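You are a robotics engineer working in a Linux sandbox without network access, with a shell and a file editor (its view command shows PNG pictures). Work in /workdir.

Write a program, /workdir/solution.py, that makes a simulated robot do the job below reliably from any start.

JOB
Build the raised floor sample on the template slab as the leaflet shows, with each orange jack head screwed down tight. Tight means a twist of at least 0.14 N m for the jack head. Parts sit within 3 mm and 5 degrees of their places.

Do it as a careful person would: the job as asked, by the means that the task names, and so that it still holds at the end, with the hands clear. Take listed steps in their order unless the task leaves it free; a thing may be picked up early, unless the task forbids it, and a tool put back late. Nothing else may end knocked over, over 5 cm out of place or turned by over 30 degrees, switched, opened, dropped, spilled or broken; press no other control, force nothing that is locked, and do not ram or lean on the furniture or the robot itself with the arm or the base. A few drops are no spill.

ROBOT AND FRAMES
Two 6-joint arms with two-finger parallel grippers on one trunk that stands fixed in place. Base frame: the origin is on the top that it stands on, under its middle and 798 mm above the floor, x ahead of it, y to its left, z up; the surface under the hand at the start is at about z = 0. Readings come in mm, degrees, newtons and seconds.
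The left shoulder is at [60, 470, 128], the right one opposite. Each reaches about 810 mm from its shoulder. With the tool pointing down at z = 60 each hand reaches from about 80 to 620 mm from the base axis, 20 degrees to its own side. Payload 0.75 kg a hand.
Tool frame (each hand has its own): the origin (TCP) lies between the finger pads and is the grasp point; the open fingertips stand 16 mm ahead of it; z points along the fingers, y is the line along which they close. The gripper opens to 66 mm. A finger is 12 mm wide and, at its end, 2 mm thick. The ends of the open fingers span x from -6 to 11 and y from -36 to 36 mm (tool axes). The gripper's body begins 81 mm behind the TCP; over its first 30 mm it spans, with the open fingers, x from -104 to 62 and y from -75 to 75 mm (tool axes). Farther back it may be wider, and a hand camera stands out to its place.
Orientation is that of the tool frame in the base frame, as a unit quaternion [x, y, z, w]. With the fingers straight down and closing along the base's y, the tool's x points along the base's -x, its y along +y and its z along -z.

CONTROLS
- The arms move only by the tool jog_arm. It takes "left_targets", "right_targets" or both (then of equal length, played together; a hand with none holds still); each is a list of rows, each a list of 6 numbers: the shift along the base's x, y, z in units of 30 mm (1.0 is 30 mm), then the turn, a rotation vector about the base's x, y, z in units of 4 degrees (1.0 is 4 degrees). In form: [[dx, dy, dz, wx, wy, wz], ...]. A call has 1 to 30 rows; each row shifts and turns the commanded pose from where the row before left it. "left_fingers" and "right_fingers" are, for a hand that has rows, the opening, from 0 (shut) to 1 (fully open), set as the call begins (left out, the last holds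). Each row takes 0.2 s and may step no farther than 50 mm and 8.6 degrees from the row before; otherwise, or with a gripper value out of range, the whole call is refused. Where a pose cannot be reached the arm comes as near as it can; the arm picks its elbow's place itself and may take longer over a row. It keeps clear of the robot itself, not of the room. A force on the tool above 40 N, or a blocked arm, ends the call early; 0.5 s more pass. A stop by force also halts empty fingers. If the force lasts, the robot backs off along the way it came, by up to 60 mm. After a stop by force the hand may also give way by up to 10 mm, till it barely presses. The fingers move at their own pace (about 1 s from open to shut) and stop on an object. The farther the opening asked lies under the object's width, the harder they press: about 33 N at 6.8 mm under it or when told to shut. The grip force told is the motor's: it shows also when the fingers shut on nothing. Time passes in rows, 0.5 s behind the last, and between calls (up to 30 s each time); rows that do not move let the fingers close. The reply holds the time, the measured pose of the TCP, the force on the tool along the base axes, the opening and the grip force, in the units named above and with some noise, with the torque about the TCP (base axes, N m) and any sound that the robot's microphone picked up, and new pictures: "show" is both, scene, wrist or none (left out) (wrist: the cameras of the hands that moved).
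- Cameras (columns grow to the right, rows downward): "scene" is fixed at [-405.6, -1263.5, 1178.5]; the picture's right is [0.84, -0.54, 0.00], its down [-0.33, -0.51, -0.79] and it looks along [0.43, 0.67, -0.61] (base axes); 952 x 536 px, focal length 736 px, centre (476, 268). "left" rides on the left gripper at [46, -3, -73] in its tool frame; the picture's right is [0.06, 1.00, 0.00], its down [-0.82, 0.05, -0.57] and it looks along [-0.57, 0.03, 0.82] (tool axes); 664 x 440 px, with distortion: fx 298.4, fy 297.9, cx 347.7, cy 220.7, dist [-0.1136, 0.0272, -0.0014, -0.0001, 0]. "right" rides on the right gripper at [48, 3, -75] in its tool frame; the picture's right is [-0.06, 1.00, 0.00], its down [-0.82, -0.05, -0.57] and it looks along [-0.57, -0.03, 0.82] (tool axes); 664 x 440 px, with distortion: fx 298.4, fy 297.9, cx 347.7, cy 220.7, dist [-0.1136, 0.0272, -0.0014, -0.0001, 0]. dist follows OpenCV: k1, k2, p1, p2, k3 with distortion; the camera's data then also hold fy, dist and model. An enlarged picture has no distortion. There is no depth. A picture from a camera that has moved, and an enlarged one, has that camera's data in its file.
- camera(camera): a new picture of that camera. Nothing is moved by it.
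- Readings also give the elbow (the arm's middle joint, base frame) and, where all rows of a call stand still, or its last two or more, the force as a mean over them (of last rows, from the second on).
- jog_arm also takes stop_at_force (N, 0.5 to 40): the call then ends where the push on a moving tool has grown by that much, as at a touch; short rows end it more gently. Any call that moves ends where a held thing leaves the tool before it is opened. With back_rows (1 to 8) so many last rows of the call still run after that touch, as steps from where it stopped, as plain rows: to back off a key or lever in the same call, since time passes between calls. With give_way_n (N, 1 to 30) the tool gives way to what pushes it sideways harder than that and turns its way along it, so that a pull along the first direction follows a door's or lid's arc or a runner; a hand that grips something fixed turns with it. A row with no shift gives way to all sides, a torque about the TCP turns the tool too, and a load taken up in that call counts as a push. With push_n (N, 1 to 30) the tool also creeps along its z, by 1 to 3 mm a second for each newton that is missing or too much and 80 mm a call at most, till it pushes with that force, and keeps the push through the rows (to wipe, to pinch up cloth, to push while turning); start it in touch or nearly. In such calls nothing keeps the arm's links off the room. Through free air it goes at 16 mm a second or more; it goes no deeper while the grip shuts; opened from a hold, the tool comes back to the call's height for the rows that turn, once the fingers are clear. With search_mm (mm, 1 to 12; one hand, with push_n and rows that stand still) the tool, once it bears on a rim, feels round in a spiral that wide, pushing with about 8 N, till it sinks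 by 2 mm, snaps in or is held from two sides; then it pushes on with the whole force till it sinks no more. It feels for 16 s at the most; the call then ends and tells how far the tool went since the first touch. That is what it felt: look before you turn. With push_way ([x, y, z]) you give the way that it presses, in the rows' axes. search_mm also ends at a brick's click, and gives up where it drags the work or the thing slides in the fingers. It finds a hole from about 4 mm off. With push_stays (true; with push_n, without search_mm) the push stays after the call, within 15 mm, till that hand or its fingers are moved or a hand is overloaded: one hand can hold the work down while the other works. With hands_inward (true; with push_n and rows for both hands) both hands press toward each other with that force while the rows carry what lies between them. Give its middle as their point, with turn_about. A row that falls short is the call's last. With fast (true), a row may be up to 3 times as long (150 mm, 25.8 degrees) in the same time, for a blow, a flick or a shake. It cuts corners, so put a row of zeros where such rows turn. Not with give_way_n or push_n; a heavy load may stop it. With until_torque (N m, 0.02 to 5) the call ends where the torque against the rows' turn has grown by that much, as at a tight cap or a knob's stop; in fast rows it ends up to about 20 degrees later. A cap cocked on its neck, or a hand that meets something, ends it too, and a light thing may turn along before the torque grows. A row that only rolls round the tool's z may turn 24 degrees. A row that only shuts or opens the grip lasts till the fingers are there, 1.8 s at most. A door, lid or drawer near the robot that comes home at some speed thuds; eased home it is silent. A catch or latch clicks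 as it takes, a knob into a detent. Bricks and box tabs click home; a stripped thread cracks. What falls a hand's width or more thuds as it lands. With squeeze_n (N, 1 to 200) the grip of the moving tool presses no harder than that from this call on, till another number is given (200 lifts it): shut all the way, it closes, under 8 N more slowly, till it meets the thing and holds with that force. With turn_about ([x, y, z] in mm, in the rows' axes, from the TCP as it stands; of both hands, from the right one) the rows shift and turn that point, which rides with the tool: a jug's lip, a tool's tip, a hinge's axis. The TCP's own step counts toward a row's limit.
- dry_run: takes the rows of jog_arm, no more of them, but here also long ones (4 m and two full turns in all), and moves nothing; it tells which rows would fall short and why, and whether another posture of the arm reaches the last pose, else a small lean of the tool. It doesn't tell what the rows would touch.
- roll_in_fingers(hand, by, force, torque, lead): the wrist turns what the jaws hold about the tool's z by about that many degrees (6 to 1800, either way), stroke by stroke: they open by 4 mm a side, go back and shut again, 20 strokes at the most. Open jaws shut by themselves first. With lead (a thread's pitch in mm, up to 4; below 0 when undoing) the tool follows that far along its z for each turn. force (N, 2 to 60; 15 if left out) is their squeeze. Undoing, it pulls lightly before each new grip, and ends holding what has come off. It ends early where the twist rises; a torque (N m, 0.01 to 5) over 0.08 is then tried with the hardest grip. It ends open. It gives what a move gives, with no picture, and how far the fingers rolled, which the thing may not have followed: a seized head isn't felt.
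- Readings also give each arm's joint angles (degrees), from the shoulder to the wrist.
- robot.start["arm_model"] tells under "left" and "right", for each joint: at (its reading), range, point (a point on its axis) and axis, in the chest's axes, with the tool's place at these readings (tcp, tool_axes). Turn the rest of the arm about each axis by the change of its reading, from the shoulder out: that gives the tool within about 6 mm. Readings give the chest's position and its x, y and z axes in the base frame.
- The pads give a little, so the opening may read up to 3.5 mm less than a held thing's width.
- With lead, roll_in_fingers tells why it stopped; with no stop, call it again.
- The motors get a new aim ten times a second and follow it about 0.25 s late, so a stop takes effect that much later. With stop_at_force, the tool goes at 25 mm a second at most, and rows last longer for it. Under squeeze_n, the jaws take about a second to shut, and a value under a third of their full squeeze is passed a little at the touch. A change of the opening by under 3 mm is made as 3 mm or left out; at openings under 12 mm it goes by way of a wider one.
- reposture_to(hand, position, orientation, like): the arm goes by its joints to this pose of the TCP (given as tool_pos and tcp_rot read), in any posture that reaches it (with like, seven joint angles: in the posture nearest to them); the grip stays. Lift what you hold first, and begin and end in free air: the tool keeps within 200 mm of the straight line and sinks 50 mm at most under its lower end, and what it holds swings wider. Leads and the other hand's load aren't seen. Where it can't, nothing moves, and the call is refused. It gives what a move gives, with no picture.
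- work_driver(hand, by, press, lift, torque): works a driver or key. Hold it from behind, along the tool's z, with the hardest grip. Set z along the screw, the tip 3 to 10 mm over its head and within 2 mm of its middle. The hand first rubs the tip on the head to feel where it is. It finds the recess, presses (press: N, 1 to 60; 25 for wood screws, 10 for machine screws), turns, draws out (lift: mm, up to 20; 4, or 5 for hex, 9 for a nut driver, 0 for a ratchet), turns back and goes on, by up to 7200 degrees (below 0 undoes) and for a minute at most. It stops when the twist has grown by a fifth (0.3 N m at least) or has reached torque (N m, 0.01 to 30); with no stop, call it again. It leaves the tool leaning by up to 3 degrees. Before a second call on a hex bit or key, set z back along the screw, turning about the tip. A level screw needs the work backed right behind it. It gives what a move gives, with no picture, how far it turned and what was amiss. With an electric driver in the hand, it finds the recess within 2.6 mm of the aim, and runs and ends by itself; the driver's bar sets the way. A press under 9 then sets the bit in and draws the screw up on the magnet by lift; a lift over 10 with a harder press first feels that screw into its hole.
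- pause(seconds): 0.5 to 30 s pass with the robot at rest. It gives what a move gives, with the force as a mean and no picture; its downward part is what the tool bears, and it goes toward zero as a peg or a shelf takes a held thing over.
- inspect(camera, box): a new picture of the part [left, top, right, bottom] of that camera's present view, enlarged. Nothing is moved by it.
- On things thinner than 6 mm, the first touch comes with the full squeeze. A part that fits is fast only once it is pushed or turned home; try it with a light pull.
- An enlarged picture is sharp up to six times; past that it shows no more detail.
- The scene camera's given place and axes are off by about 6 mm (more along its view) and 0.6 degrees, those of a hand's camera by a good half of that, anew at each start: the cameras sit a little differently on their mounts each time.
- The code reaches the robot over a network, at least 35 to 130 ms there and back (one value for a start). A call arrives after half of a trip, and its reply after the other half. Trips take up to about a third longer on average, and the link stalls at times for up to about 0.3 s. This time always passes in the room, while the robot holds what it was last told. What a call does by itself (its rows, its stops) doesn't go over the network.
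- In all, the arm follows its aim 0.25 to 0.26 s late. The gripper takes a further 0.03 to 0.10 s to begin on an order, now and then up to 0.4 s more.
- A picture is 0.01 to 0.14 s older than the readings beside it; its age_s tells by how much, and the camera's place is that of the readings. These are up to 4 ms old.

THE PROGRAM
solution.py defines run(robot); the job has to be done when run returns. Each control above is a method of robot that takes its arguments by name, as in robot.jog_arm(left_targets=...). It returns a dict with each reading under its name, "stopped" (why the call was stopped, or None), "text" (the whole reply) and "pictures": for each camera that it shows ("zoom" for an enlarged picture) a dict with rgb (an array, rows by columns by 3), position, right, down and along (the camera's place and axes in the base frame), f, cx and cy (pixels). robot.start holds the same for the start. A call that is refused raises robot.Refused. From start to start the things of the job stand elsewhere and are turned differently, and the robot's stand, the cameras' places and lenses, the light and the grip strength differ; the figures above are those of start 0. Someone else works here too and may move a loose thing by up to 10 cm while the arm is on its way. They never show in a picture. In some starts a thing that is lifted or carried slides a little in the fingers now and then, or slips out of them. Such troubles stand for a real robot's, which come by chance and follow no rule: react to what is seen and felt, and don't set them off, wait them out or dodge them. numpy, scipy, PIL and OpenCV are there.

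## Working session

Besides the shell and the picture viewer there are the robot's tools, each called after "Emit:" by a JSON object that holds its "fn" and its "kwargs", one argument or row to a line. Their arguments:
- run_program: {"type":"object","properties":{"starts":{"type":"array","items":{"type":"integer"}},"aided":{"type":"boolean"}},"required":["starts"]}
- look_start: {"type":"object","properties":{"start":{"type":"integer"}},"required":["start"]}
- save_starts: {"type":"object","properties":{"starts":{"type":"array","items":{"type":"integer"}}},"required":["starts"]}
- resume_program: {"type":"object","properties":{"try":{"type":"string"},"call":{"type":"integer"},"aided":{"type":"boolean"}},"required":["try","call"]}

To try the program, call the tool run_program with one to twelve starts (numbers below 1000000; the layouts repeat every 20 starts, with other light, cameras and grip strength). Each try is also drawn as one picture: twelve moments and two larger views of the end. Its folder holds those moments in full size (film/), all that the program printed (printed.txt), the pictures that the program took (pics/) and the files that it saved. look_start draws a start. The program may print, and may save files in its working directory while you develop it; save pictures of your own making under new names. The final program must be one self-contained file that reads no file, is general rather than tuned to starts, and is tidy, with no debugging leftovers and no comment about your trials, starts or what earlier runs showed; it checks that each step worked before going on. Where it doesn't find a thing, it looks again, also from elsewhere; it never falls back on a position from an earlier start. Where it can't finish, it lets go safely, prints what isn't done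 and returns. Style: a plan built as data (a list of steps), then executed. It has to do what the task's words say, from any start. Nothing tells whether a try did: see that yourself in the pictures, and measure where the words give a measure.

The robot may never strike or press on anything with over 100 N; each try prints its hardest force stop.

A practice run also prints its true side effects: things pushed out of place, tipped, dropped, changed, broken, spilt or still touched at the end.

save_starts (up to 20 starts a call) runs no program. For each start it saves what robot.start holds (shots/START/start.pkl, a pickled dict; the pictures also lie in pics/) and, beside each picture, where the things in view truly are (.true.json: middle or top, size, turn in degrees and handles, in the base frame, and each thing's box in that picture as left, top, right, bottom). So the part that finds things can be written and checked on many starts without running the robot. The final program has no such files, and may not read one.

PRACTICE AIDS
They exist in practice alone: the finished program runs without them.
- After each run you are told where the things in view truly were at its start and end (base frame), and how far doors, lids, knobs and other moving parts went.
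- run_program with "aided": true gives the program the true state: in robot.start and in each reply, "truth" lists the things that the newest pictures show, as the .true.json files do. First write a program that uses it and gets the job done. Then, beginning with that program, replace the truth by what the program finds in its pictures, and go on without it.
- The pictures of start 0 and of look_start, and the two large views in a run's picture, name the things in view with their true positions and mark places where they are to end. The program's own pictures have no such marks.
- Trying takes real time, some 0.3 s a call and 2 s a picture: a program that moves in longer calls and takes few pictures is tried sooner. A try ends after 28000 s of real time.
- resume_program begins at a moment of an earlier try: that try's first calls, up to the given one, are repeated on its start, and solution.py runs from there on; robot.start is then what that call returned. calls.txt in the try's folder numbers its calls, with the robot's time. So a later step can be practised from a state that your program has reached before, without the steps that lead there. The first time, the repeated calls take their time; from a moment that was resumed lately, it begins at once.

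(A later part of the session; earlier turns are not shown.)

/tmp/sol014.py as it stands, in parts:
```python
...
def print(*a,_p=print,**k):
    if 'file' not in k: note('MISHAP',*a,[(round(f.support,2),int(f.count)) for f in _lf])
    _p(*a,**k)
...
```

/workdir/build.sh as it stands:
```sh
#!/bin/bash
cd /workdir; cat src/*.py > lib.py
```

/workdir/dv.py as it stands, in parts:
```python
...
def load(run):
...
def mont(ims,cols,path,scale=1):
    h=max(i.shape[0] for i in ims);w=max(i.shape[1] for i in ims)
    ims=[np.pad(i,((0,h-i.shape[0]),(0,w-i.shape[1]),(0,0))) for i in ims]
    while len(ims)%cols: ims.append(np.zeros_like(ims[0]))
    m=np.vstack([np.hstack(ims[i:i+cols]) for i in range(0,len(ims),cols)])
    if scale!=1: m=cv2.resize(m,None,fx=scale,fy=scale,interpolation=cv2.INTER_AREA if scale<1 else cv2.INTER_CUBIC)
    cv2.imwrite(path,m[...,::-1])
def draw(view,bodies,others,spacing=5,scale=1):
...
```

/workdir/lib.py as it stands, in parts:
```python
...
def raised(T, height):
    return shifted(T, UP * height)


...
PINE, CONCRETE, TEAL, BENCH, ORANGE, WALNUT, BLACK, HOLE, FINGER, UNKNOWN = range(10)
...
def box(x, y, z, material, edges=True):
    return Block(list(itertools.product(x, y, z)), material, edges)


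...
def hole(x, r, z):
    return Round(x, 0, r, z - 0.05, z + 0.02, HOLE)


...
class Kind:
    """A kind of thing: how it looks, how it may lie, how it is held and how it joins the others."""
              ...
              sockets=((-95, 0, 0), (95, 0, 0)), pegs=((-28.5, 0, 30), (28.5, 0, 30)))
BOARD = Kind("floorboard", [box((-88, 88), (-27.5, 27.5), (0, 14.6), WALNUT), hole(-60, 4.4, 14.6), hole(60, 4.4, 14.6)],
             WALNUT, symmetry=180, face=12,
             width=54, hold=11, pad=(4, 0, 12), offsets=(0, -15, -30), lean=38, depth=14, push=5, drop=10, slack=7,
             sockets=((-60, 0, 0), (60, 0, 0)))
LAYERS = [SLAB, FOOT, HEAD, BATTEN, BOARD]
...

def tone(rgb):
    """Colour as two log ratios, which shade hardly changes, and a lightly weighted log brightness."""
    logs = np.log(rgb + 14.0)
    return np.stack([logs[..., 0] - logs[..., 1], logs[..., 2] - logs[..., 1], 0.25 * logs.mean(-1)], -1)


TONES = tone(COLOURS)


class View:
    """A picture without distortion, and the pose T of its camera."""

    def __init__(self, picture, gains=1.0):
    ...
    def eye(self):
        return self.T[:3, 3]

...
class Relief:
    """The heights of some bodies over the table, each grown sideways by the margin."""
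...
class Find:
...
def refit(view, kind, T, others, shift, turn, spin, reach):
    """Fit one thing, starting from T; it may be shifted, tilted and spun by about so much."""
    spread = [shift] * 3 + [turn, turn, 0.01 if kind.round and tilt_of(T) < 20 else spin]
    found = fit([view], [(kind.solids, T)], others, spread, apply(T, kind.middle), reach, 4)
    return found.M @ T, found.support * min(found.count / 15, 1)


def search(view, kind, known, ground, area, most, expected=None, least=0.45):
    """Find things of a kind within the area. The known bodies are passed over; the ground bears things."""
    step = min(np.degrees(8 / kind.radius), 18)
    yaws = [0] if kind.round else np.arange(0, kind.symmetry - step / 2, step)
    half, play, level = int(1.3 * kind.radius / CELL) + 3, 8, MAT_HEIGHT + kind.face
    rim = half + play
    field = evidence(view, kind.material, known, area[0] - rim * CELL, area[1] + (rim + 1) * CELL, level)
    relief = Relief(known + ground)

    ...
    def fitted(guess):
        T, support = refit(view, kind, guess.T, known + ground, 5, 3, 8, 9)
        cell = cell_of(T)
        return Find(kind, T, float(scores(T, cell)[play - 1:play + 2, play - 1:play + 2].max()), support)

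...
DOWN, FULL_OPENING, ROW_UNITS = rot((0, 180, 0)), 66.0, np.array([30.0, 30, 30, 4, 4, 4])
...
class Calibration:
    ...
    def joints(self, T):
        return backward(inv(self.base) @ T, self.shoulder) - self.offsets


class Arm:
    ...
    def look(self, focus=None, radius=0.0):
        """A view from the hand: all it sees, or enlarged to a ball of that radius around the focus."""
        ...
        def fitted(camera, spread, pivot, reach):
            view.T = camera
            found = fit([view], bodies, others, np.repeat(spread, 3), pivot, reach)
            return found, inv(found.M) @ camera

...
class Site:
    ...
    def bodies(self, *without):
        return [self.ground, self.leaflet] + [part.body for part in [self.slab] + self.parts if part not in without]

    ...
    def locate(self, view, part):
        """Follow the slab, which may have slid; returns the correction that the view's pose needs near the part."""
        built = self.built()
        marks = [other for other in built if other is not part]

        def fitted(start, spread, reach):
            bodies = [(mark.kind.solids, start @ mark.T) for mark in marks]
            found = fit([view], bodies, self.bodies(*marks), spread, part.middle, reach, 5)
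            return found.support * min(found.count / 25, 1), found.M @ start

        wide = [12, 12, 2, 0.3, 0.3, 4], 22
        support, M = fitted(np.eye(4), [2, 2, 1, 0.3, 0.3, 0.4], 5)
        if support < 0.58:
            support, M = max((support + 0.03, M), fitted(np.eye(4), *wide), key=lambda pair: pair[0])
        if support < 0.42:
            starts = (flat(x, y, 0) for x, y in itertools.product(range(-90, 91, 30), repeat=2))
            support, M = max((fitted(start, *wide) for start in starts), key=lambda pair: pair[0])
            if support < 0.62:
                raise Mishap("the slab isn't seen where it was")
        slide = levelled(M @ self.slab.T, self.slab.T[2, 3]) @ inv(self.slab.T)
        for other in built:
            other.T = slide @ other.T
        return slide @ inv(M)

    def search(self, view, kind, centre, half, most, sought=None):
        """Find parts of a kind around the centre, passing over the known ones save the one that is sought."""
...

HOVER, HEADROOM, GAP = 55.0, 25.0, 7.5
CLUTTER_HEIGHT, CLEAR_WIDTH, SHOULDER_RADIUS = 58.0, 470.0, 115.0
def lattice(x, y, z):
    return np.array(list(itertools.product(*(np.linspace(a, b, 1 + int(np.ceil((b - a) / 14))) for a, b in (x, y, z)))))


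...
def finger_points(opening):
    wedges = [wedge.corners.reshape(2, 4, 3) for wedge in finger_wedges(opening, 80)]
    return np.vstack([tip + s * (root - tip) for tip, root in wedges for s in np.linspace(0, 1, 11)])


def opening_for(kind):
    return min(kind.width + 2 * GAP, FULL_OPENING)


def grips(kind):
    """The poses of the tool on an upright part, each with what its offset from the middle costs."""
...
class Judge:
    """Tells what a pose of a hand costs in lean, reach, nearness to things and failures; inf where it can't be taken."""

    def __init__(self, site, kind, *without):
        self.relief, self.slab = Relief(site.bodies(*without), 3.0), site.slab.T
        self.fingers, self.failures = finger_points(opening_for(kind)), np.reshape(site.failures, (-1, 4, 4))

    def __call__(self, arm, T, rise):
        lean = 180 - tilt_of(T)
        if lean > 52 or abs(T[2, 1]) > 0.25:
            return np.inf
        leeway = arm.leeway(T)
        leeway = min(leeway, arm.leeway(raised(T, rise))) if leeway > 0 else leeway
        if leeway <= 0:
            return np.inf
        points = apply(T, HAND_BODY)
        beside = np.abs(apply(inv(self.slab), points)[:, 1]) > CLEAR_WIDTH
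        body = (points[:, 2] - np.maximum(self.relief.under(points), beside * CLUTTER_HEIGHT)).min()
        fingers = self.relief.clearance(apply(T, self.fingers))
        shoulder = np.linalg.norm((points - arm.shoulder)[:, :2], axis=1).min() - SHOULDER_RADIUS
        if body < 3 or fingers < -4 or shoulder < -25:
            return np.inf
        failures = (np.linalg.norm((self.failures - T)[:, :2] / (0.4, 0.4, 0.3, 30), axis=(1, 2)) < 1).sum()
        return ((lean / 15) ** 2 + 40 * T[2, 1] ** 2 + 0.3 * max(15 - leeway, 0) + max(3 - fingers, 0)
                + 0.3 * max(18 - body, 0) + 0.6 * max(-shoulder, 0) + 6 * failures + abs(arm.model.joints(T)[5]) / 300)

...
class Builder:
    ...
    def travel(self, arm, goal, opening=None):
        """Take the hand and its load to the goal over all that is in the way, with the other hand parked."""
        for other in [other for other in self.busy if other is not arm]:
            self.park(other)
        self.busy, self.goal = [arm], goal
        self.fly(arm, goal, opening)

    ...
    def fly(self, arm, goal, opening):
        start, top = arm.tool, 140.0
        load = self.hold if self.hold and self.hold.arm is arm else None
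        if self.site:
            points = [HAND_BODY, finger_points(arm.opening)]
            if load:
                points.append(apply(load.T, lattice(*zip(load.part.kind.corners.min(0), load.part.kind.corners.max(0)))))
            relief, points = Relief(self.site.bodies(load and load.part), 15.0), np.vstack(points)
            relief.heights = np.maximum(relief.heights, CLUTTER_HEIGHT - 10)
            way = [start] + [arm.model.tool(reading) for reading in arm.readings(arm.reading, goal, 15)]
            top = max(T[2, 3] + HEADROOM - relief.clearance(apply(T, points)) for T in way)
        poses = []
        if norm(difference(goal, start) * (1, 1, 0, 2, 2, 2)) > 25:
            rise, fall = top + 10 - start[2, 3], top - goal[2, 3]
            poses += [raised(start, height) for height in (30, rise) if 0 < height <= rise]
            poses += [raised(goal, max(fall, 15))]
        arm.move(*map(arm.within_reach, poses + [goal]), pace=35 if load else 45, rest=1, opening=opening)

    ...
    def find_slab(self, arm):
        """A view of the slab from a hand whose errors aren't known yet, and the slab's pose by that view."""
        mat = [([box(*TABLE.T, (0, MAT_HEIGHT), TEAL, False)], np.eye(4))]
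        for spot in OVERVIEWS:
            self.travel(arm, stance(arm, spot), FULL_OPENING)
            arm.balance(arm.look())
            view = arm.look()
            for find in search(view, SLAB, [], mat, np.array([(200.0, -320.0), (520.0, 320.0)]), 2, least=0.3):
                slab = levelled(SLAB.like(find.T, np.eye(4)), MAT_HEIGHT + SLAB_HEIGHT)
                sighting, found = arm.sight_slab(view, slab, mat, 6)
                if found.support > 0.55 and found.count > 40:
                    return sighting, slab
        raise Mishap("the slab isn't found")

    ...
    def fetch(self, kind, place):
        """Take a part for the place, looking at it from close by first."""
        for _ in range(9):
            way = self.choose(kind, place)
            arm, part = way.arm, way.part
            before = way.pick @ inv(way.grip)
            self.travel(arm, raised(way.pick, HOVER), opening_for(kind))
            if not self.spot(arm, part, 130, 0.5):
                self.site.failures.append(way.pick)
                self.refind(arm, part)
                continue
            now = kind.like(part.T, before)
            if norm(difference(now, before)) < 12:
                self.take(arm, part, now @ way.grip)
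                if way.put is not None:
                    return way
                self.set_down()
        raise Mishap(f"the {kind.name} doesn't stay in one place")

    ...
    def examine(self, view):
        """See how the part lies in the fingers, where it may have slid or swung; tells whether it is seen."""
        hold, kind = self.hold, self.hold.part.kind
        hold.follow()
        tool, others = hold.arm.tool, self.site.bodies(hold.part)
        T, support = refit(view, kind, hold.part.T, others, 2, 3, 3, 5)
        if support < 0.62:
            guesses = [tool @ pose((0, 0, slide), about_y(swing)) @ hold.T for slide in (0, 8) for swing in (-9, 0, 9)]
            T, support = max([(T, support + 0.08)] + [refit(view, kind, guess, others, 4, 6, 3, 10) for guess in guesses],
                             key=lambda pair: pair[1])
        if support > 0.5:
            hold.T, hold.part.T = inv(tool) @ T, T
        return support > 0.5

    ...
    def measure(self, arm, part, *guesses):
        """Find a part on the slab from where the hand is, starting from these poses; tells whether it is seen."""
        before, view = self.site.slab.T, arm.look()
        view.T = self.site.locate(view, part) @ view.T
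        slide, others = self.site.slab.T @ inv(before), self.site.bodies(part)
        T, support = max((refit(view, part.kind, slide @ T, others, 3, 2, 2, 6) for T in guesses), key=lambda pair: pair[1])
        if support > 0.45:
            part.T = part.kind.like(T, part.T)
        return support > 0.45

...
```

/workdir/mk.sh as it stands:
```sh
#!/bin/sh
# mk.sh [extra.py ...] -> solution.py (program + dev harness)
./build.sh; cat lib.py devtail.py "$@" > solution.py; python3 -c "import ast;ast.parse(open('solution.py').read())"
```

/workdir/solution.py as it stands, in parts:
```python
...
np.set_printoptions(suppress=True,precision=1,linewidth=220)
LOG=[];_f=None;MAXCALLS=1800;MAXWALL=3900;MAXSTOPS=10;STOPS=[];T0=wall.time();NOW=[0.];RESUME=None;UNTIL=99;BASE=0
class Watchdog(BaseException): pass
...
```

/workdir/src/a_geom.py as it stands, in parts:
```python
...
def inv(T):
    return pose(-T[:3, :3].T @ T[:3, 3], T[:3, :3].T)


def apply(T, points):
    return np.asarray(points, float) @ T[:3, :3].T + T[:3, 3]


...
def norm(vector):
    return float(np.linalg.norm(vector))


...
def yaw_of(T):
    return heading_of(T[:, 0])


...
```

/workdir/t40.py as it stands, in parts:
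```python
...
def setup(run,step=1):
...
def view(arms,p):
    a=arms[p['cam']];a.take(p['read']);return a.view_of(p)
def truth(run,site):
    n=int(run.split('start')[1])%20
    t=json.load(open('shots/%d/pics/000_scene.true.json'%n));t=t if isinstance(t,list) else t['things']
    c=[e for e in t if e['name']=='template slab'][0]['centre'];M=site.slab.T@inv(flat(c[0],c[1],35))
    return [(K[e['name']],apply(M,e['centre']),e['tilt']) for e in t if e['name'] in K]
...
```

```bash
cd /workdir && cp lib.py lib_before.py && python3 - <<'E'
def sub(f,a,b):
    s=open(f).read();assert s.count(a)==1,(f,a,s.count(a));open(f,'w').write(s.replace(a,b))
sub('src/d_fit.py','''def tone(rgb):
    """Colour as two log ratios, which shade hardly changes, and a lightly weighted log brightness."""
    logs = np.log(rgb + 14.0)
    return np.stack([logs[..., 0] - logs[..., 1], logs[..., 2] - logs[..., 1], 0.25 * logs.mean(-1)], -1)
''','''def tone(rgb):
    """Colour as two log ratios, which shade hardly changes, and a lightly weighted log brightness.

    Light that bleaches a reddish face is taken off first, and the red that the camera has cut is put back.
    """
    r, g, b = np.moveaxis(rgb, -1, 0)
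    reddish = np.clip(5 - 10 * (g - b) / np.maximum(r - b, 1), 0, 1)
    r = r + reddish * np.maximum(r - 200, 0) ** 2 / 40
    glare = reddish * np.maximum(np.minimum(r - 150, (b - 0.19 * r) / 0.81), 0)
    r, g, b = np.log(np.maximum([r, g, b] - glare, 0) + 14.0)
    return np.stack([r - g, b - g, 0.25 * np.log(rgb + 14.0).mean(-1)], -1)
''')
E
./build.sh; time OMP_NUM_THREADS=1 python3 t40.py head;  grep -E "MISHAP|winding|stroke|MOCK|END|Trace" mock/12/notes.txt | cut -c1-170 | head -40
```

```text
40 head 84 82 74B | 74 74 74T | 81 77  0B | 84 80 75  false []
43 head 83 83 81  | 72 70 64T | 85 81 81  | 83 81 79  false []
47 head 83 82 81  | 85 82 81  | 84 82 79  | 84 83 81  false []
51 head 81 77 76  | 84 81 78  | 86 83 81  | 82 82 79  false []
52 head 84 83 82  | 81 78 77  | 84 83 81  | 82 80 68  false []
53 head 81 79 76  | 82 77 76  | 80 80 71B | 82 80 72  false []
55 head 81 66  0B | 85 81 78  | 85 81 81  | 82 80 78  false []
58 head 71 67 44T | 85 80 74  | 84 80 80  | 82 79 77  false []
mean [0.83 0.8  0.72] min [0.72 0.67 0.  ] fp 0
[198 t220 w78]   winding right [ 404.9 -175.3   88.9  180.    10.5] 300
[213 t247 w79]   stroke 299.8 False w 51.5 z86.9 -146:0.00,0,86.9 -143:0.00,0,86.8 -140:0.00,0,86.8 149:0.00,0,83.6
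[229 t280 w79]   stroke 299.8 False w 51.5 z83.6 -146:0.00,0,83.5 -143:0.00,0,83.5 -140:0.00,0,83.5 149:0.00,0,80.2
[245 t313 w79]   stroke 299.8 False w 51.5 z80.2 -146:0.00,0,80.2 -143:0.00,0,80.2 -140:0.00,0,80.1 149:0.00,0,76.9
[264 t346 w79]   stroke 216.61 True w 51.5 z76.9 -146:0.00,0,76.9 -143:0.00,0,76.8 -140:0.00,0,76.8 66:0.00,0,74.5 66:0.30,0,74.5 66:0.60,0,74.5
[297 t381 w83]   winding right [ 285.  -175.3   88.8  180.    22.6] 300
[312 t408 w84]   stroke 299.85 False w 51.5 z86.9 -146:0.00,0,86.9 -143:0.00,0,86.9 -140:0.00,0,86.8 149:0.00,0,83.6
[328 t441 w84]   stroke 299.85 False w 51.5 z83.6 -146:0.00,0,83.6 -143:0.00,0,83.5 -140:0.00,0,83.5 149:0.00,0,80.3
[344 t474 w84]   stroke 299.85 False w 51.5 z80.3 -146:0.00,0,80.2 -143:0.00,0,80.2 -140:0.00,0,80.2 149:0.00,0,76.9
[363 t507 w84]   stroke 216.46 True w 51.5 z76.9 -146:0.00,0,76.9 -143:0.00,0,76.9 -140:0.00,0,76.8 66:0.00,0,74.5 66:0.30,0,74.5 66:0.60,0,74.5
[397 t544 w87]   winding left [ 404.9   14.8   89.   177.  -172.9] 120
[411 t562 w88]   stroke 119.89 False w 51.5 z86.9 -57:0.00,0,86.8 -54:0.00,0,86.8 -51:0.00,0,86.8 60:0.00,0,85.5
[425 t583 w88]   stroke 119.89 False w 51.5 z85.5 -57:0.00,0,85.5 -54:0.00,0,85.5 -51:0.00,0,85.4 60:0.00,0,84.2
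[439 t604 w88]   stroke 119.89 False w 51.5 z84.2 -57:0.00,0,84.2 -54:0.00,0,84.1 -51:0.00,0,84.1 60:0.00,0,82.9
[453 t624 w88]   stroke 119.89 False w 51.5 z82.9 -57:0.00,0,82.8 -54:0.00,0,82.8 -51:0.00,0,82.8 60:0.00,0,81.5
[467 t645 w88]   stroke 119.89 False w 51.5 z81.5 -57:0.00,0,81.5 -54:0.00,0,81.5 -51:0.00,0,81.4 60:0.00,0,80.2
[481 t666 w88]   stroke 119.89 False w 51.5 z80.2 -57:0.00,0,80.2 -54:0.00,0,80.1 -51:0.00,0,80.1 60:0.00,0,78.9
[495 t687 w88]   stroke 119.89 False w 51.5 z78.9 -57:0.00,0,78.8 -54:0.00,0,78.8 -51:0.00,0,78.8 60:0.00,0,77.5
[509 t708 w88]   stroke 119.89 False w 51.5 z77.5 -57:0.00,0,77.5 -54:0.00,0,77.5 -51:0.00,0,77.4 60:0.00,0,76.2
[523 t728 w88]   stroke 119.89 False w 51.5 z76.2 -57:0.00,0,76.2 -54:0.00,0,76.1 -51:0.00,0,76.1 60:0.00,0,74.9
[540 t749 w88]   stroke 37.0 True w 51.5 z74.9 -57:0.00,0,74.8 -54:0.00,0,74.8 -51:0.00,0,74.8 -23:0.00,0,74.5 -23:0.30,0,74.5 -23:0.60,0,74.5
[573 t781 w91]   winding left [284.9  14.8  88.9 180.  -93.7] 300
[588 t809 w92]   stroke 299.76 False w 51.5 z86.9 -146:0.00,0,86.9 -143:0.00,0,86.8 -140:0.00,0,86.8 149:0.00,0,83.6
[604 t842 w92]   stroke 299.76 False w 51.5 z83.6 -146:0.00,0,83.5 -143:0.00,0,83.5 -140:0.00,0,83.5 149:0.00,0,80.2
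[620 t875 w92]   stroke 299.76 False w 51.5 z80.2 -146:0.00,0,80.2 -143:0.00,0,80.2 -140:0.00,0,80.1 149:0.00,0,76.9
[639 t907 w92]   stroke 216.72 True w 51.5 z76.9 -146:0.00,0,76.9 -143:0.00,0,76.8 -140:0.00,0,76.8 66:0.00,0,74.5 66:0.30,0,74.5 66:0.60,0,74.5
[801 t1076 w108] END
real	0m26.172s
user	0m24.918s
sys	0m0.455s
```

```bash
cd /workdir && mkdir -p /tmp/b && cp lib_before.py /tmp/b/lib.py && cp t40.py dv.py /tmp/b/ && (for k in oard tten foot; do OMP_NUM_THREADS=1 python3 /tmp/b/t40.py $k | tail -1; done > /tmp/before.txt &) ; for k in oard tten foot; do OMP_NUM_THREADS=1 python3 t40.py $k; done; sleep 5; cat /tmp/before.txt; ./mk.sh; OMP_NUM_THREADS=1 python3 mock.py 6 >/dev/null 2>&1; grep -v -E "refit|locate|  slab" mock/6/notes.txt | sed -n '/STEP 13/,$p' | cut -c1-220 | head -40
```

```text
40 oard 79 65 62  | 69 67  0  false [0.54, 0.62, 0.63]
43 oard 73 61 56  | 67 56  0  false [0.55, 0.54, 0.62, 0.5]
47 oard 78 74 66  | 74 65  0  false [0.51, 0.62, 0.63]
51 oard 76 69  0  | 72 67  0  false [0.53, 0.51, 0.63, 0.53]
52 oard 80 69 63  | 68 66  0  false [0.63, 0.6]
53 oard 66 61  0  | 63  0  0  false [0.55, 0.54, 0.61]
55 oard 76 63 62  | 65 64  0  false [0.56, 0.61]
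58 oard 77 60 55  | 70 63  0  false [0.6, 0.53]
mean [0.72 0.61 0.23] min [0.63 0.   0.  ] fp 23
40 tten 78 73 72  | 71 69 61  false [0.52]
43 tten 70 69 69  | 81 73 73  false []
47 tten 77 71 70  | 78 76 72  false []
51 tten 73 69 68  | 79 76 68  false [0.52]
52 tten 74 73 69  | 79 76 70  false [0.52, 0.59]
53 tten 74 69 68  | 80 72 71  false [0.52, 0.51]
55 tten 77 72 71  | 73 67 59  false [0.52]
58 tten 73 72 68  | 80 75 72  false [0.52, 0.58]
mean [0.77 0.73 0.69] min [0.71 0.68 0.59] fp 9
40 foot 79 78 75  | 69 69 63  | 79 79 77  | 78 76 72  false [0.5]
43 foot 78 75 75  | 78 77 76  | 77 77 77  | 77 75 72  false []
47 foot 77 76 74  | 79 77 69  | 78 74 72  | 79 72 66  false []
51 foot 74 69 68B | 77 75 72  | 79 76 74  | 73 67 60  false []
52 foot 77 76 70  | 77 76 75  | 77 77 75  | 79 77  0  false []
53 foot 78 74  0B | 73 70 63  | 78 76 75  | 76 75 65  false []
55 foot 77 77 73  | 74 71 63  | 77 75 72  | 80 77 68  false []
58 foot 77 77 73  | 75 66 61  | 75 73 70  | 74 72 70  false []
mean [0.77 0.75 0.67] min [0.7  0.67 0.  ] fp 1
mean [0.71 0.59 0.19] min [0.63 0.   0.  ] fp 23
mean [0.77 0.72 0.69] min [0.7  0.68 0.59] fp 10
mean [0.77 0.75 0.67] min [0.7  0.67 0.  ] fp 1
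[566 t835 w98] STEP 13 set batten at (60, 0)
[566 t835 w98]   way 7.67 left [349.9 164.6   8.7   0.5   0.1] lean 19.92 20.0 yaw -180 -90 grip [-14.5   0.   21.4] leeway 25.88 20.24
[568 t839 w100]    search batten 0.74(0.88) [350. 165.  30.] t0 | 0.57(0.54) [280. 165.  30.] t0
[572 t843 w100]   down [ 0. -0. -0. -0. -0. -0.] F 0
[575 t845 w101]   held True [0.1 0.  0.  0.1 0.  0. ] w 35.5
[575 t845 w101]   took 35.5 0
[577 t849 w101]   held True [-0.1 -0.   0.  -0.  -0.   0. ] w 35.5
[599 t867 w101]   lower 0.12 -0.0,0.0,19.1,-0.0:0 -0.0,0.0,17.1,-0.0:0 -0.0,0.0,15.1,-0.0:0 -0.0,0.0,13.1,-0.0:0 -0.0,0.0,11.1,-0.0:0 -0.0,0.0,9.1,-0.0:0 -0.0,0.0,7.1,-0.0:0 -0.0,0.0,5.1,-0.0:0 -0.0,0.0,3.1,-0.0:0 -0.0,0
[604 t872 w102]   measured True batten [ 60.    0.2  48.6   0.1 -89.9]
[604 t872 w102] STEP 14 set batten at (-60, 0)
[604 t872 w102]   way inf right [ 285.9 -203.9    8.5    0.4    0.4] lean 29.65 30.0 yaw 0 -90 grip [ 3.7  0.  19.5] leeway 42.4 29.94
[604 t872 w102]   shifting inf right
[604 t872 w102]   refind
[607 t877 w104]    search batten 0.84(0.85) [ 286. -204.   30.] t0 | 0.84(0.85) [ 286. -204.   30.] t0
[607 t877 w104] MISHAP no hand can take the batten [(0.85, 130), (0.85, 130)]
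[609 t880 w104]   way inf right [ 286.1 -204.2    8.7    0.1    1. ] lean 29.92 30.0 yaw 1 -90 grip [ 3.7  0.  19.5] leeway 42.26 29.94
[609 t880 w104]   shifting inf right
[609 t880 w104]   refind
[611 t881 w105]    search batten 0.85(0.85) [ 286. -204.   30.] t0 | 0.85(0.85) [ 286. -204.   30.] t0
[611 t881 w105] MISHAP no hand can take the batten [(0.85, 130), (0.85, 130)]
[613 t883 w105]   way inf right [ 286.1 -204.2    8.6    0.2    0.9] lean 29.81 30.0 yaw 1 -90 grip [ 3.7  0.  19.5] leeway 42.26 29.94
[613 t883 w105]   shifting inf right
[613 t883 w105]   refind
[615 t885 w106]    search batten 0.84(0.85) [ 286. -204.   30.] t0 | 0.84(0.85) [ 286. -204.   30.] t0
[615 t885 w106] MISHAP no hand can take the batten [(0.85, 130), (0.85, 130)]
[617 t887 w106]   way inf right [ 286.1 -204.2    8.6    0.2    0.9] lean 29.8 30.0 yaw 1 -90 grip [ 3.7  0.  19.5] leeway 42.29 29.94
[617 t887 w106]   shifting inf right
[617 t887 w106]   refind
[619 t888 w108]    search batten 0.84(0.85) [ 286. -204.   30.] t0 | 0.84(0.85) [ 286. -204.   30.] t0
[619 t888 w108] MISHAP no hand can take the batten [(0.85, 130), (0.85, 130)]
[621 t891 w108]   way inf right [ 286.1 -204.2    8.6    0.2    0.9] lean 29.84 30.0 yaw 1 -90 grip [ 3.7  0.  19.5] leeway 42.28 29.94
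[621 t891 w108]   shifting inf right
[621 t891 w108]   refind
[623 t892 w109]    search batten 0.85(0.85) [ 286. -204.   30.] t0 | 0.85(0.85) [ 286. -204.   30.] t0
[623 t892 w109] MISHAP no hand can take the batten [(0.85, 130), (0.85, 130)]
[625 t894 w109]   way inf right [ 286.  -204.2    8.5    0.3    0.9] lean 29.8 30.0 yaw 1 -90 grip [ 3.7  0.  19.5] leeway 42.26 29.94
[625 t894 w109]   shifting inf right
[625 t894 w109]   refind
[627 t895 w110]    search batten 0.84(0.85) [ 286. -204.   30.] t0 | 0.84(0.85) [ 286. -204.   30.] t0
[627 t895 w110] MISHAP no hand can take the batten [(0.85, 131), (0.85, 131)]
```

```bash
cd /workdir && python3 - <<'E'
import re,glob,numpy as np
for f in sorted(glob.glob('runs/01[34]_*/notes.txt')):
    L=open(f).read().split('\n');out=[]
    for i,l in enumerate(L):
        m=re.search(r' way \S+ \w+ \[ *(\S+) +(\S+)',l)
        if m:
            for k in L[i+1:i+4]:
                s=re.search(r'search [a-z ]+ \S+ \[ *(\S+) +(\S+)',k)
                if s:
                    d=np.hypot(float(s[1])-float(m[1]),float(s[2])-float(m[2]))
                    if d>10: out.append((l.split(']')[0][1:],k.split('search')[1].split()[:2],round(d)))
                    break
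    print(f[5:16],out)
E
cat > t47.py <<'E'
from t40 import *
ims=[]
for run in sorted(glob.glob('runs/014_*'))[:6]:
    L,P,S,arms,site=setup(run);T=truth(run,site);c0=S[1]['call']
    for p in [p for p in P if p['n']>c0][:8]:
        v=view(arms,p)
        for f in site.search(v,BOARD,v.eye+60*v.T[:3,2],380,4):
            if f.score>.57 and min(norm((f.middle-t[1])[:2]) for t in T if t[0] is BOARD)>28:
                print(run[-2:],round(f.likeness,2),round(f.support,2),apply(inv(site.slab.T),f.middle).round(),round(yaw_of(f.T)));ims.append(dv.draw(v,[(BOARD.solids,f.T)],site.bodies()))
dv.mont(ims[:6],3,'v/a.png',.7)
E
OMP_NUM_THREADS=1 python3 t47.py
```

```text
013_start20 [('309 t665 w1579', ['jack', 'head'], 20)]
013_start21 []
013_start22 []
013_start24 [('225 t380 w945', ['jack', 'head'], 16), ('230 t390 w959', ['jack', 'head'], 16), ('235 t396 w969', ['jack', 'head'], 16), ('240 t401 w981', ['jack', 'head'], 16)]
014_start40 [('289 t494 w739', ['jack', 'head'], 21)]
014_start43 [('264 t500 w750', ['jack', 'head'], 20)]
014_start47 []
014_start51 []
014_start52 []
014_start53 []
014_start55 []
014_start58 [('185 t276 w544', ['jack', 'head'], 13)]
40 0.68 0.56 [ -2. 188. -22.] 169
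40 0.68 0.57 [  46. -185.  -23.] -1
43 0.7 0.54 [ 45. 186. -22.] 2
47 0.68 0.56 [ 45. 186. -22.] 2
47 0.68 0.58 [  44. -187.  -23.] 0
51 0.7 0.55 [ 44. 186. -22.] 0
52 0.69 0.57 [ 44. 186. -22.] 1
52 0.64 0.56 [  45. -186.  -22.] -2
53 0.69 0.53 [ 45. 186. -22.] 1
```

View /workdir/v/a.png

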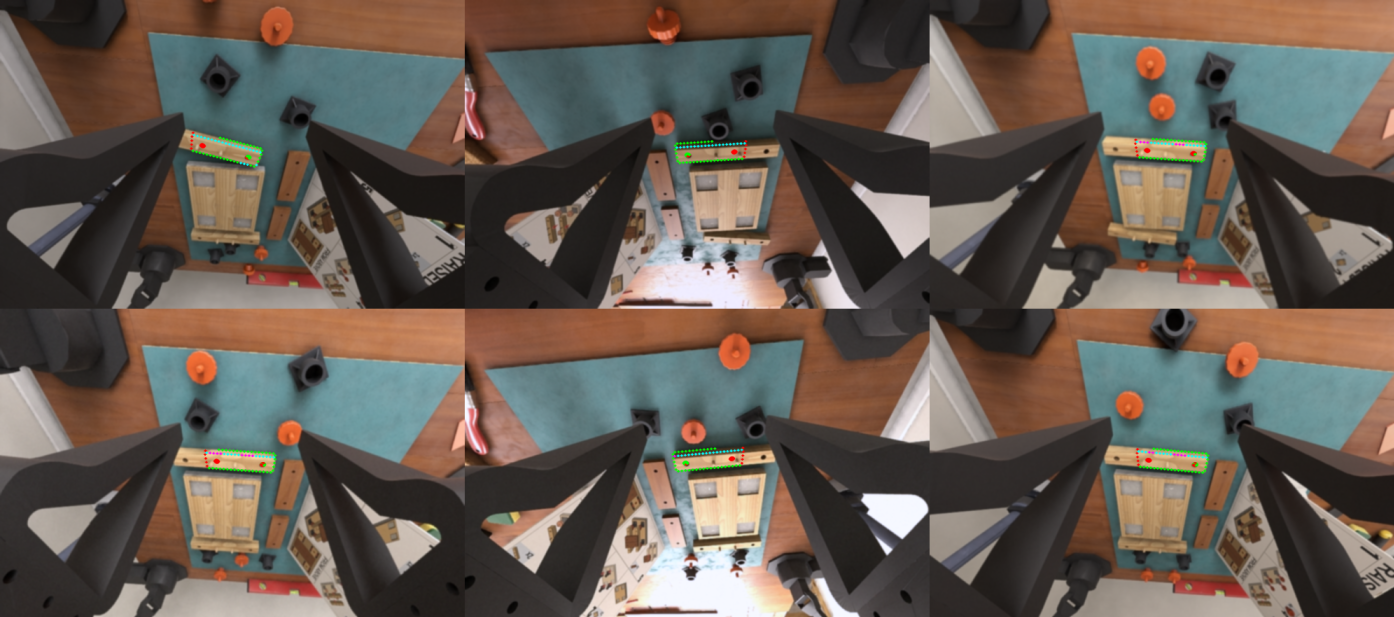

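```bash
cd /workdir && python3 - <<'E'
def sub(f,a,b):
    s=open(f).read();assert s.count(a)==1,(f,a,s.count(a));open(f,'w').write(s.replace(a,b))
g='src/g_plan.py'
sub(g,'HOVER, HEADROOM, GAP = 55.0, 25.0, 7.5','HOVER, HEADROOM, GAP, NARROW_GAP = 55.0, 25.0, 7.5, 3.8')
sub(g,'''def opening_for(kind):
    return min(kind.width + 2 * GAP, FULL_OPENING)


''','')
sub(g,'''    """Tells what a pose of a hand costs in lean, reach, nearness to things and failures; inf where it can't be taken."""

    def __init__(self, site, kind, *without):
        self.relief, self.slab = Relief(site.bodies(*without), 3.0), site.slab.T
        self.fingers, self.failures = finger_points(opening_for(kind)), np.reshape(site.failures, (-1, 4, 4))
''','''    """Tells what a pose of a hand costs in lean, reach, nearness to things and failures; inf if it can't be taken."""

    def __init__(self, site, kind, *without):
        self.relief, self.bare = (Relief(site.bodies(*without), margin) for margin in (3.0, 0.0))
        self.slab, self.failures = site.slab.T, np.reshape(site.failures, (-1, 4, 4))
        self.openings = [min(kind.width + 2 * gap, FULL_OPENING) for gap in (GAP, NARROW_GAP)]
        self.fingers = [finger_points(opening) for opening in self.openings]

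    def room(self, T):
        """The opening that suits a pose, narrow between near things, and what the nearness costs the fingers."""
        clearance = self.relief.clearance(apply(T, self.fingers[0]))
        if clearance > -4:
            return self.openings[0], max(3 - clearance, 0)
        return self.openings[1], 12 if self.bare.clearance(apply(T, self.fingers[1])) > -4 else np.inf
''')
sub(g,'''        fingers = self.relief.clearance(apply(T, self.fingers))
''','')
sub(g,'if body < 3 or fingers < -4 or shoulder < -25:','if body < 3 or shoulder < -25:')
sub(g,'''0.3 * max(15 - leeway, 0) + max(3 - fingers, 0)
                + 0.3 * max(18 - body, 0) + 0.6 * max(-shoulder, 0) + 6 * failures + abs(arm.model.joints(T)[5]) / 300)''','''0.3 * max(15 - leeway, 0) + self.room(T)[1]
                + 0.3 * max(18 - body, 0) + 0.6 * max(-shoulder, 0) + 6 * failures + abs(arm.model.joints(T)[5]) / 300)''')
h='src/h_job.py'
sub(h,'''            self.travel(arm, raised(way.pick, HOVER), opening_for(kind))
''','''            self.travel(arm, raised(way.pick, HOVER), Judge(self.site, kind, part).room(way.pick)[0])
''')
sub(h,'''                points.append(apply(load.T, lattice(*zip(load.part.kind.corners.min(0), load.part.kind.corners.max(0)))))
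''','''                corners = load.part.kind.corners
                points.append(apply(load.T, lattice(*zip(corners.min(0), corners.max(0)))))
''')
sub(h,'''                view = arm.look()
                for kind in filter(missing, LAYERS[1:]):
                    finds += [(find, view.eye) for find in site.search(view, kind, view.eye + 60 * view.T[:3, 2], 380, 4)]
''','''                view = arm.look()
                finds += [(find, view.eye) for kind in filter(missing, LAYERS[1:])
                          for find in site.search(view, kind, view.eye + 60 * view.T[:3, 2], 380, 4)]
''')
sub(h,'''            T, support = max([(T, support + 0.08)] + [refit(view, kind, guess, others, 4, 6, 3, 10) for guess in guesses],
                             key=lambda pair: pair[1])
''','''            T, support = likeliest([(T, support + 0.08)] + [refit(view, kind, G, others, 4, 6, 3, 10) for G in guesses])
''')
sub(h,'''        T, support = max((refit(view, part.kind, slide @ T, others, 3, 2, 2, 6) for T in guesses), key=lambda pair: pair[1])
''','''        T, support = likeliest(refit(view, part.kind, slide @ T, others, 3, 2, 2, 6) for T in guesses)
''')
sub('src/d_search.py','''def search(view, kind,''','''def likeliest(fits):
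    return max(fits, key=lambda pair: pair[1])


def search(view, kind,''')
f='src/f_site.py'
sub(f,'return found.support * min(found.count / 25, 1), found.M @ start','return found.M @ start, found.support * min(found.count / 25, 1)')
sub(f,'support, M = fitted(np.eye(4), [2, 2, 1','M, support = fitted(np.eye(4), [2, 2, 1')
sub(f,'support, M = max((support + 0.03, M), fitted(np.eye(4), *wide), key=lambda pair: pair[0])','M, support = likeliest([(M, support + 0.03), fitted(np.eye(4), *wide)])')
sub(f,'support, M = max((fitted(start, *wide) for start in starts), key=lambda pair: pair[0])','M, support = likeliest(fitted(start, *wide) for start in starts)')
sub('src/c_parts.py','''BOARD = Kind("floorboard", [box((-88, 88), (-27.5, 27.5), (0, 14.6), WALNUT), hole(-60, 4.4, 14.6), hole(60, 4.4, 14.6)],
''','''BOARD = Kind("floorboard", [box((-88, 88), (-27.5, 27.5), (0, 14.6), WALNUT),
                            hole(-60, 4.4, 14.6), hole(60, 4.4, 14.6)],
''')
sub('devtail.py','MAXWALL=3900','MAXWALL=5400')
E
./mk.sh; awk 'length>120{print FILENAME":"FNR}' src/*.py; python3 -m pyflakes lib.py 2>&1 | head; for n in 6 13; do OMP_NUM_THREADS=1 python3 mock.py $n >/dev/null 2>&1 & done; wait; for n in 6 13; do grep -E "MISHAP|winding|MOCK|END|Trace|FINAL|way" mock/$n/notes.txt | cut -c1-150 | tail -22; done
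```

```text
python3.13: No module named pyflakes
[297 t377 w85]   winding right [ 285.1 -125.2   88.8  180.    26.9] 300
[367 t510 w87]   way 0.3 left [494.4 358.9   7.1   0.5   0. ] lean 0.5 0.0 yaw 0 -120 grip [ 0.  0. 27.] leeway 41.33 25.25
[397 t541 w89]   winding left [405.   64.8  89.1 180.  -79.6] 300
[467 t674 w91]   way 0.07 left [527.5 233.6   6.9   0.2  -0. ] lean 0.21 0.0 yaw -30 -60 grip [ 0.  0. 27.] leeway 27.52 43.03
[496 t702 w93]   winding left [285.   64.8  88.8 180.  -91. ] 300
[566 t834 w95]   way 16.41 right [ 285.9 -203.9    8.5    0.4    0.5] lean 4.67 5.0 yaw -180 90 grip [-13.4   0.   21.2] leeway 33.76 21.53
[606 t876 w99]   way 5.79 left [349.9 164.6   8.7   0.5   0.2] lean 15.16 15.0 yaw 0 -90 grip [-14.1   0.   21.4] leeway 34.36 38.48
[646 t916 w103]   way 5.5 left [529.9  79.5   8.8   0.2  89.9] lean 18.9 19.0 yaw -90 0 grip [-15.1   0.   23.6] leeway 17.36 27.58
[681 t950 w106]   way 2.18 right [ 530.1 -140.     8.5    0.2   90. ] lean 6.44 6.33 yaw 90 0 grip [-12.3   0.   23.4] leeway 19.75 38.36
[723 t998 w110] END
[723 t998 w110] FINAL jack foot [60.  95.  -6.   0.1 -0. ]
[723 t998 w110] FINAL jack foot [-60.  -94.9  -6.    0.    0. ]
[723 t998 w110] FINAL jack foot [-60.   95.   -6.    0.1  90. ]
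[723 t998 w110] FINAL jack foot [  60.   -94.9   -6.     0.1 -180. ]
[723 t998 w110] FINAL batten [59.8 -0.1 48.6  0.1 90. ]
[723 t998 w110] FINAL floorboard [  0.1 -28.4  78.6   0.1  -0.1]
[723 t998 w110] FINAL batten [-60.2   0.2  48.6   0.3 -90. ]
[723 t998 w110] FINAL floorboard [  0.1  28.6  78.6   0.1 179.9]
[723 t998 w110] FINAL jack head [  60.    95.1   14.6    0.1 -161. ]
[723 t998 w110] FINAL jack head [  60.   -95.    14.6    0.1 -166. ]
[723 t998 w110] FINAL jack head [-60.   95.   14.6   0.1  -0. ]
[723 t998 w110] FINAL jack head [-59.9 -95.   14.6   0.1  10. ]
[297 t380 w85]   winding right [ 285.1 -225.3   88.9  180.    17.4] 300
[367 t512 w87]   way 5.29 left [292.2 322.9  -1.7   0.5  -0. ] lean 22.01 22.5 yaw 90 -90 grip [ 0.  0. 27.] leeway 26.23 18.52
[397 t546 w89]   winding right [405.  -35.2  89.2 180.   21.6] 300
[469 t688 w92]   way 0.62 left [527.3 222.8   7.4   0.5  -0. ] lean 7.05 7.5 yaw 0 -60 grip [ 0.  0. 27.] leeway 31.02 27.75
[499 t720 w94]   winding left [285.  -35.1  88.8 180.  -96. ] 300
[569 t852 w96]   way 9.71 right [349.9  65.1   9.    0.6   0.3] lean 15.3 15.0 yaw 0 90 grip [-14.1   0.   21.4] leeway 8.18 47.77
[609 t893 w99]   way 5.69 right [ 349.9 -324.9    8.8    0.2   -0. ] lean 14.95 15.0 yaw 0 90 grip [-14.1   0.   21.4] leeway 22.86 42.32
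[648 t931 w103]   way 17.03 right [530.1 -20.5   8.6   0.1  90.1] lean 25.41 25.33 yaw 90 0 grip [-31.5   0.   23.6] leeway 10.41 51.53
[684 t966 w107]   way 1.03 right [ 530.1 -240.1    8.3    0.2   90.1] lean 0.18 0.0 yaw 90 0 grip [ 4.  0. 23.] leeway 27.04 45.95
[724 t1007 w111] END
[724 t1007 w111] FINAL jack foot [-60.   95.   -6.    0.1  90. ]
[724 t1007 w111] FINAL jack foot [ 60.  -95.   -6.    0.1   0. ]
[724 t1007 w111] FINAL jack foot [  60.   95.   -6.    0. -180.]
[724 t1007 w111] FINAL jack foot [-60.  -95.   -6.    0.1   0. ]
[724 t1007 w111] FINAL batten [-59.9  -0.3  48.6   0.   90. ]
[724 t1007 w111] FINAL floorboard [ -0.1 -28.6  78.6   0.3   0. ]
[724 t1007 w111] FINAL batten [59.9 -0.3 48.6  0.1 90. ]
[724 t1007 w111] FINAL floorboard [ 0.1 28.3 78.6  0.1  0. ]
[724 t1007 w111] FINAL jack head [-60.   95.1  14.6   0.  108. ]
[724 t1007 w111] FINAL jack head [-59.9 -95.1  14.6   0.   59. ]
[724 t1007 w111] FINAL jack head [60.  95.  14.6  0.   6. ]
[724 t1007 w111] FINAL jack head [  60.   -95.1   14.6    0.1 -143. ]
```

```bash
cd /workdir && rm -rf src_017 && cp -r src src_017 && ./mk.sh
```

```text
(no output)
```

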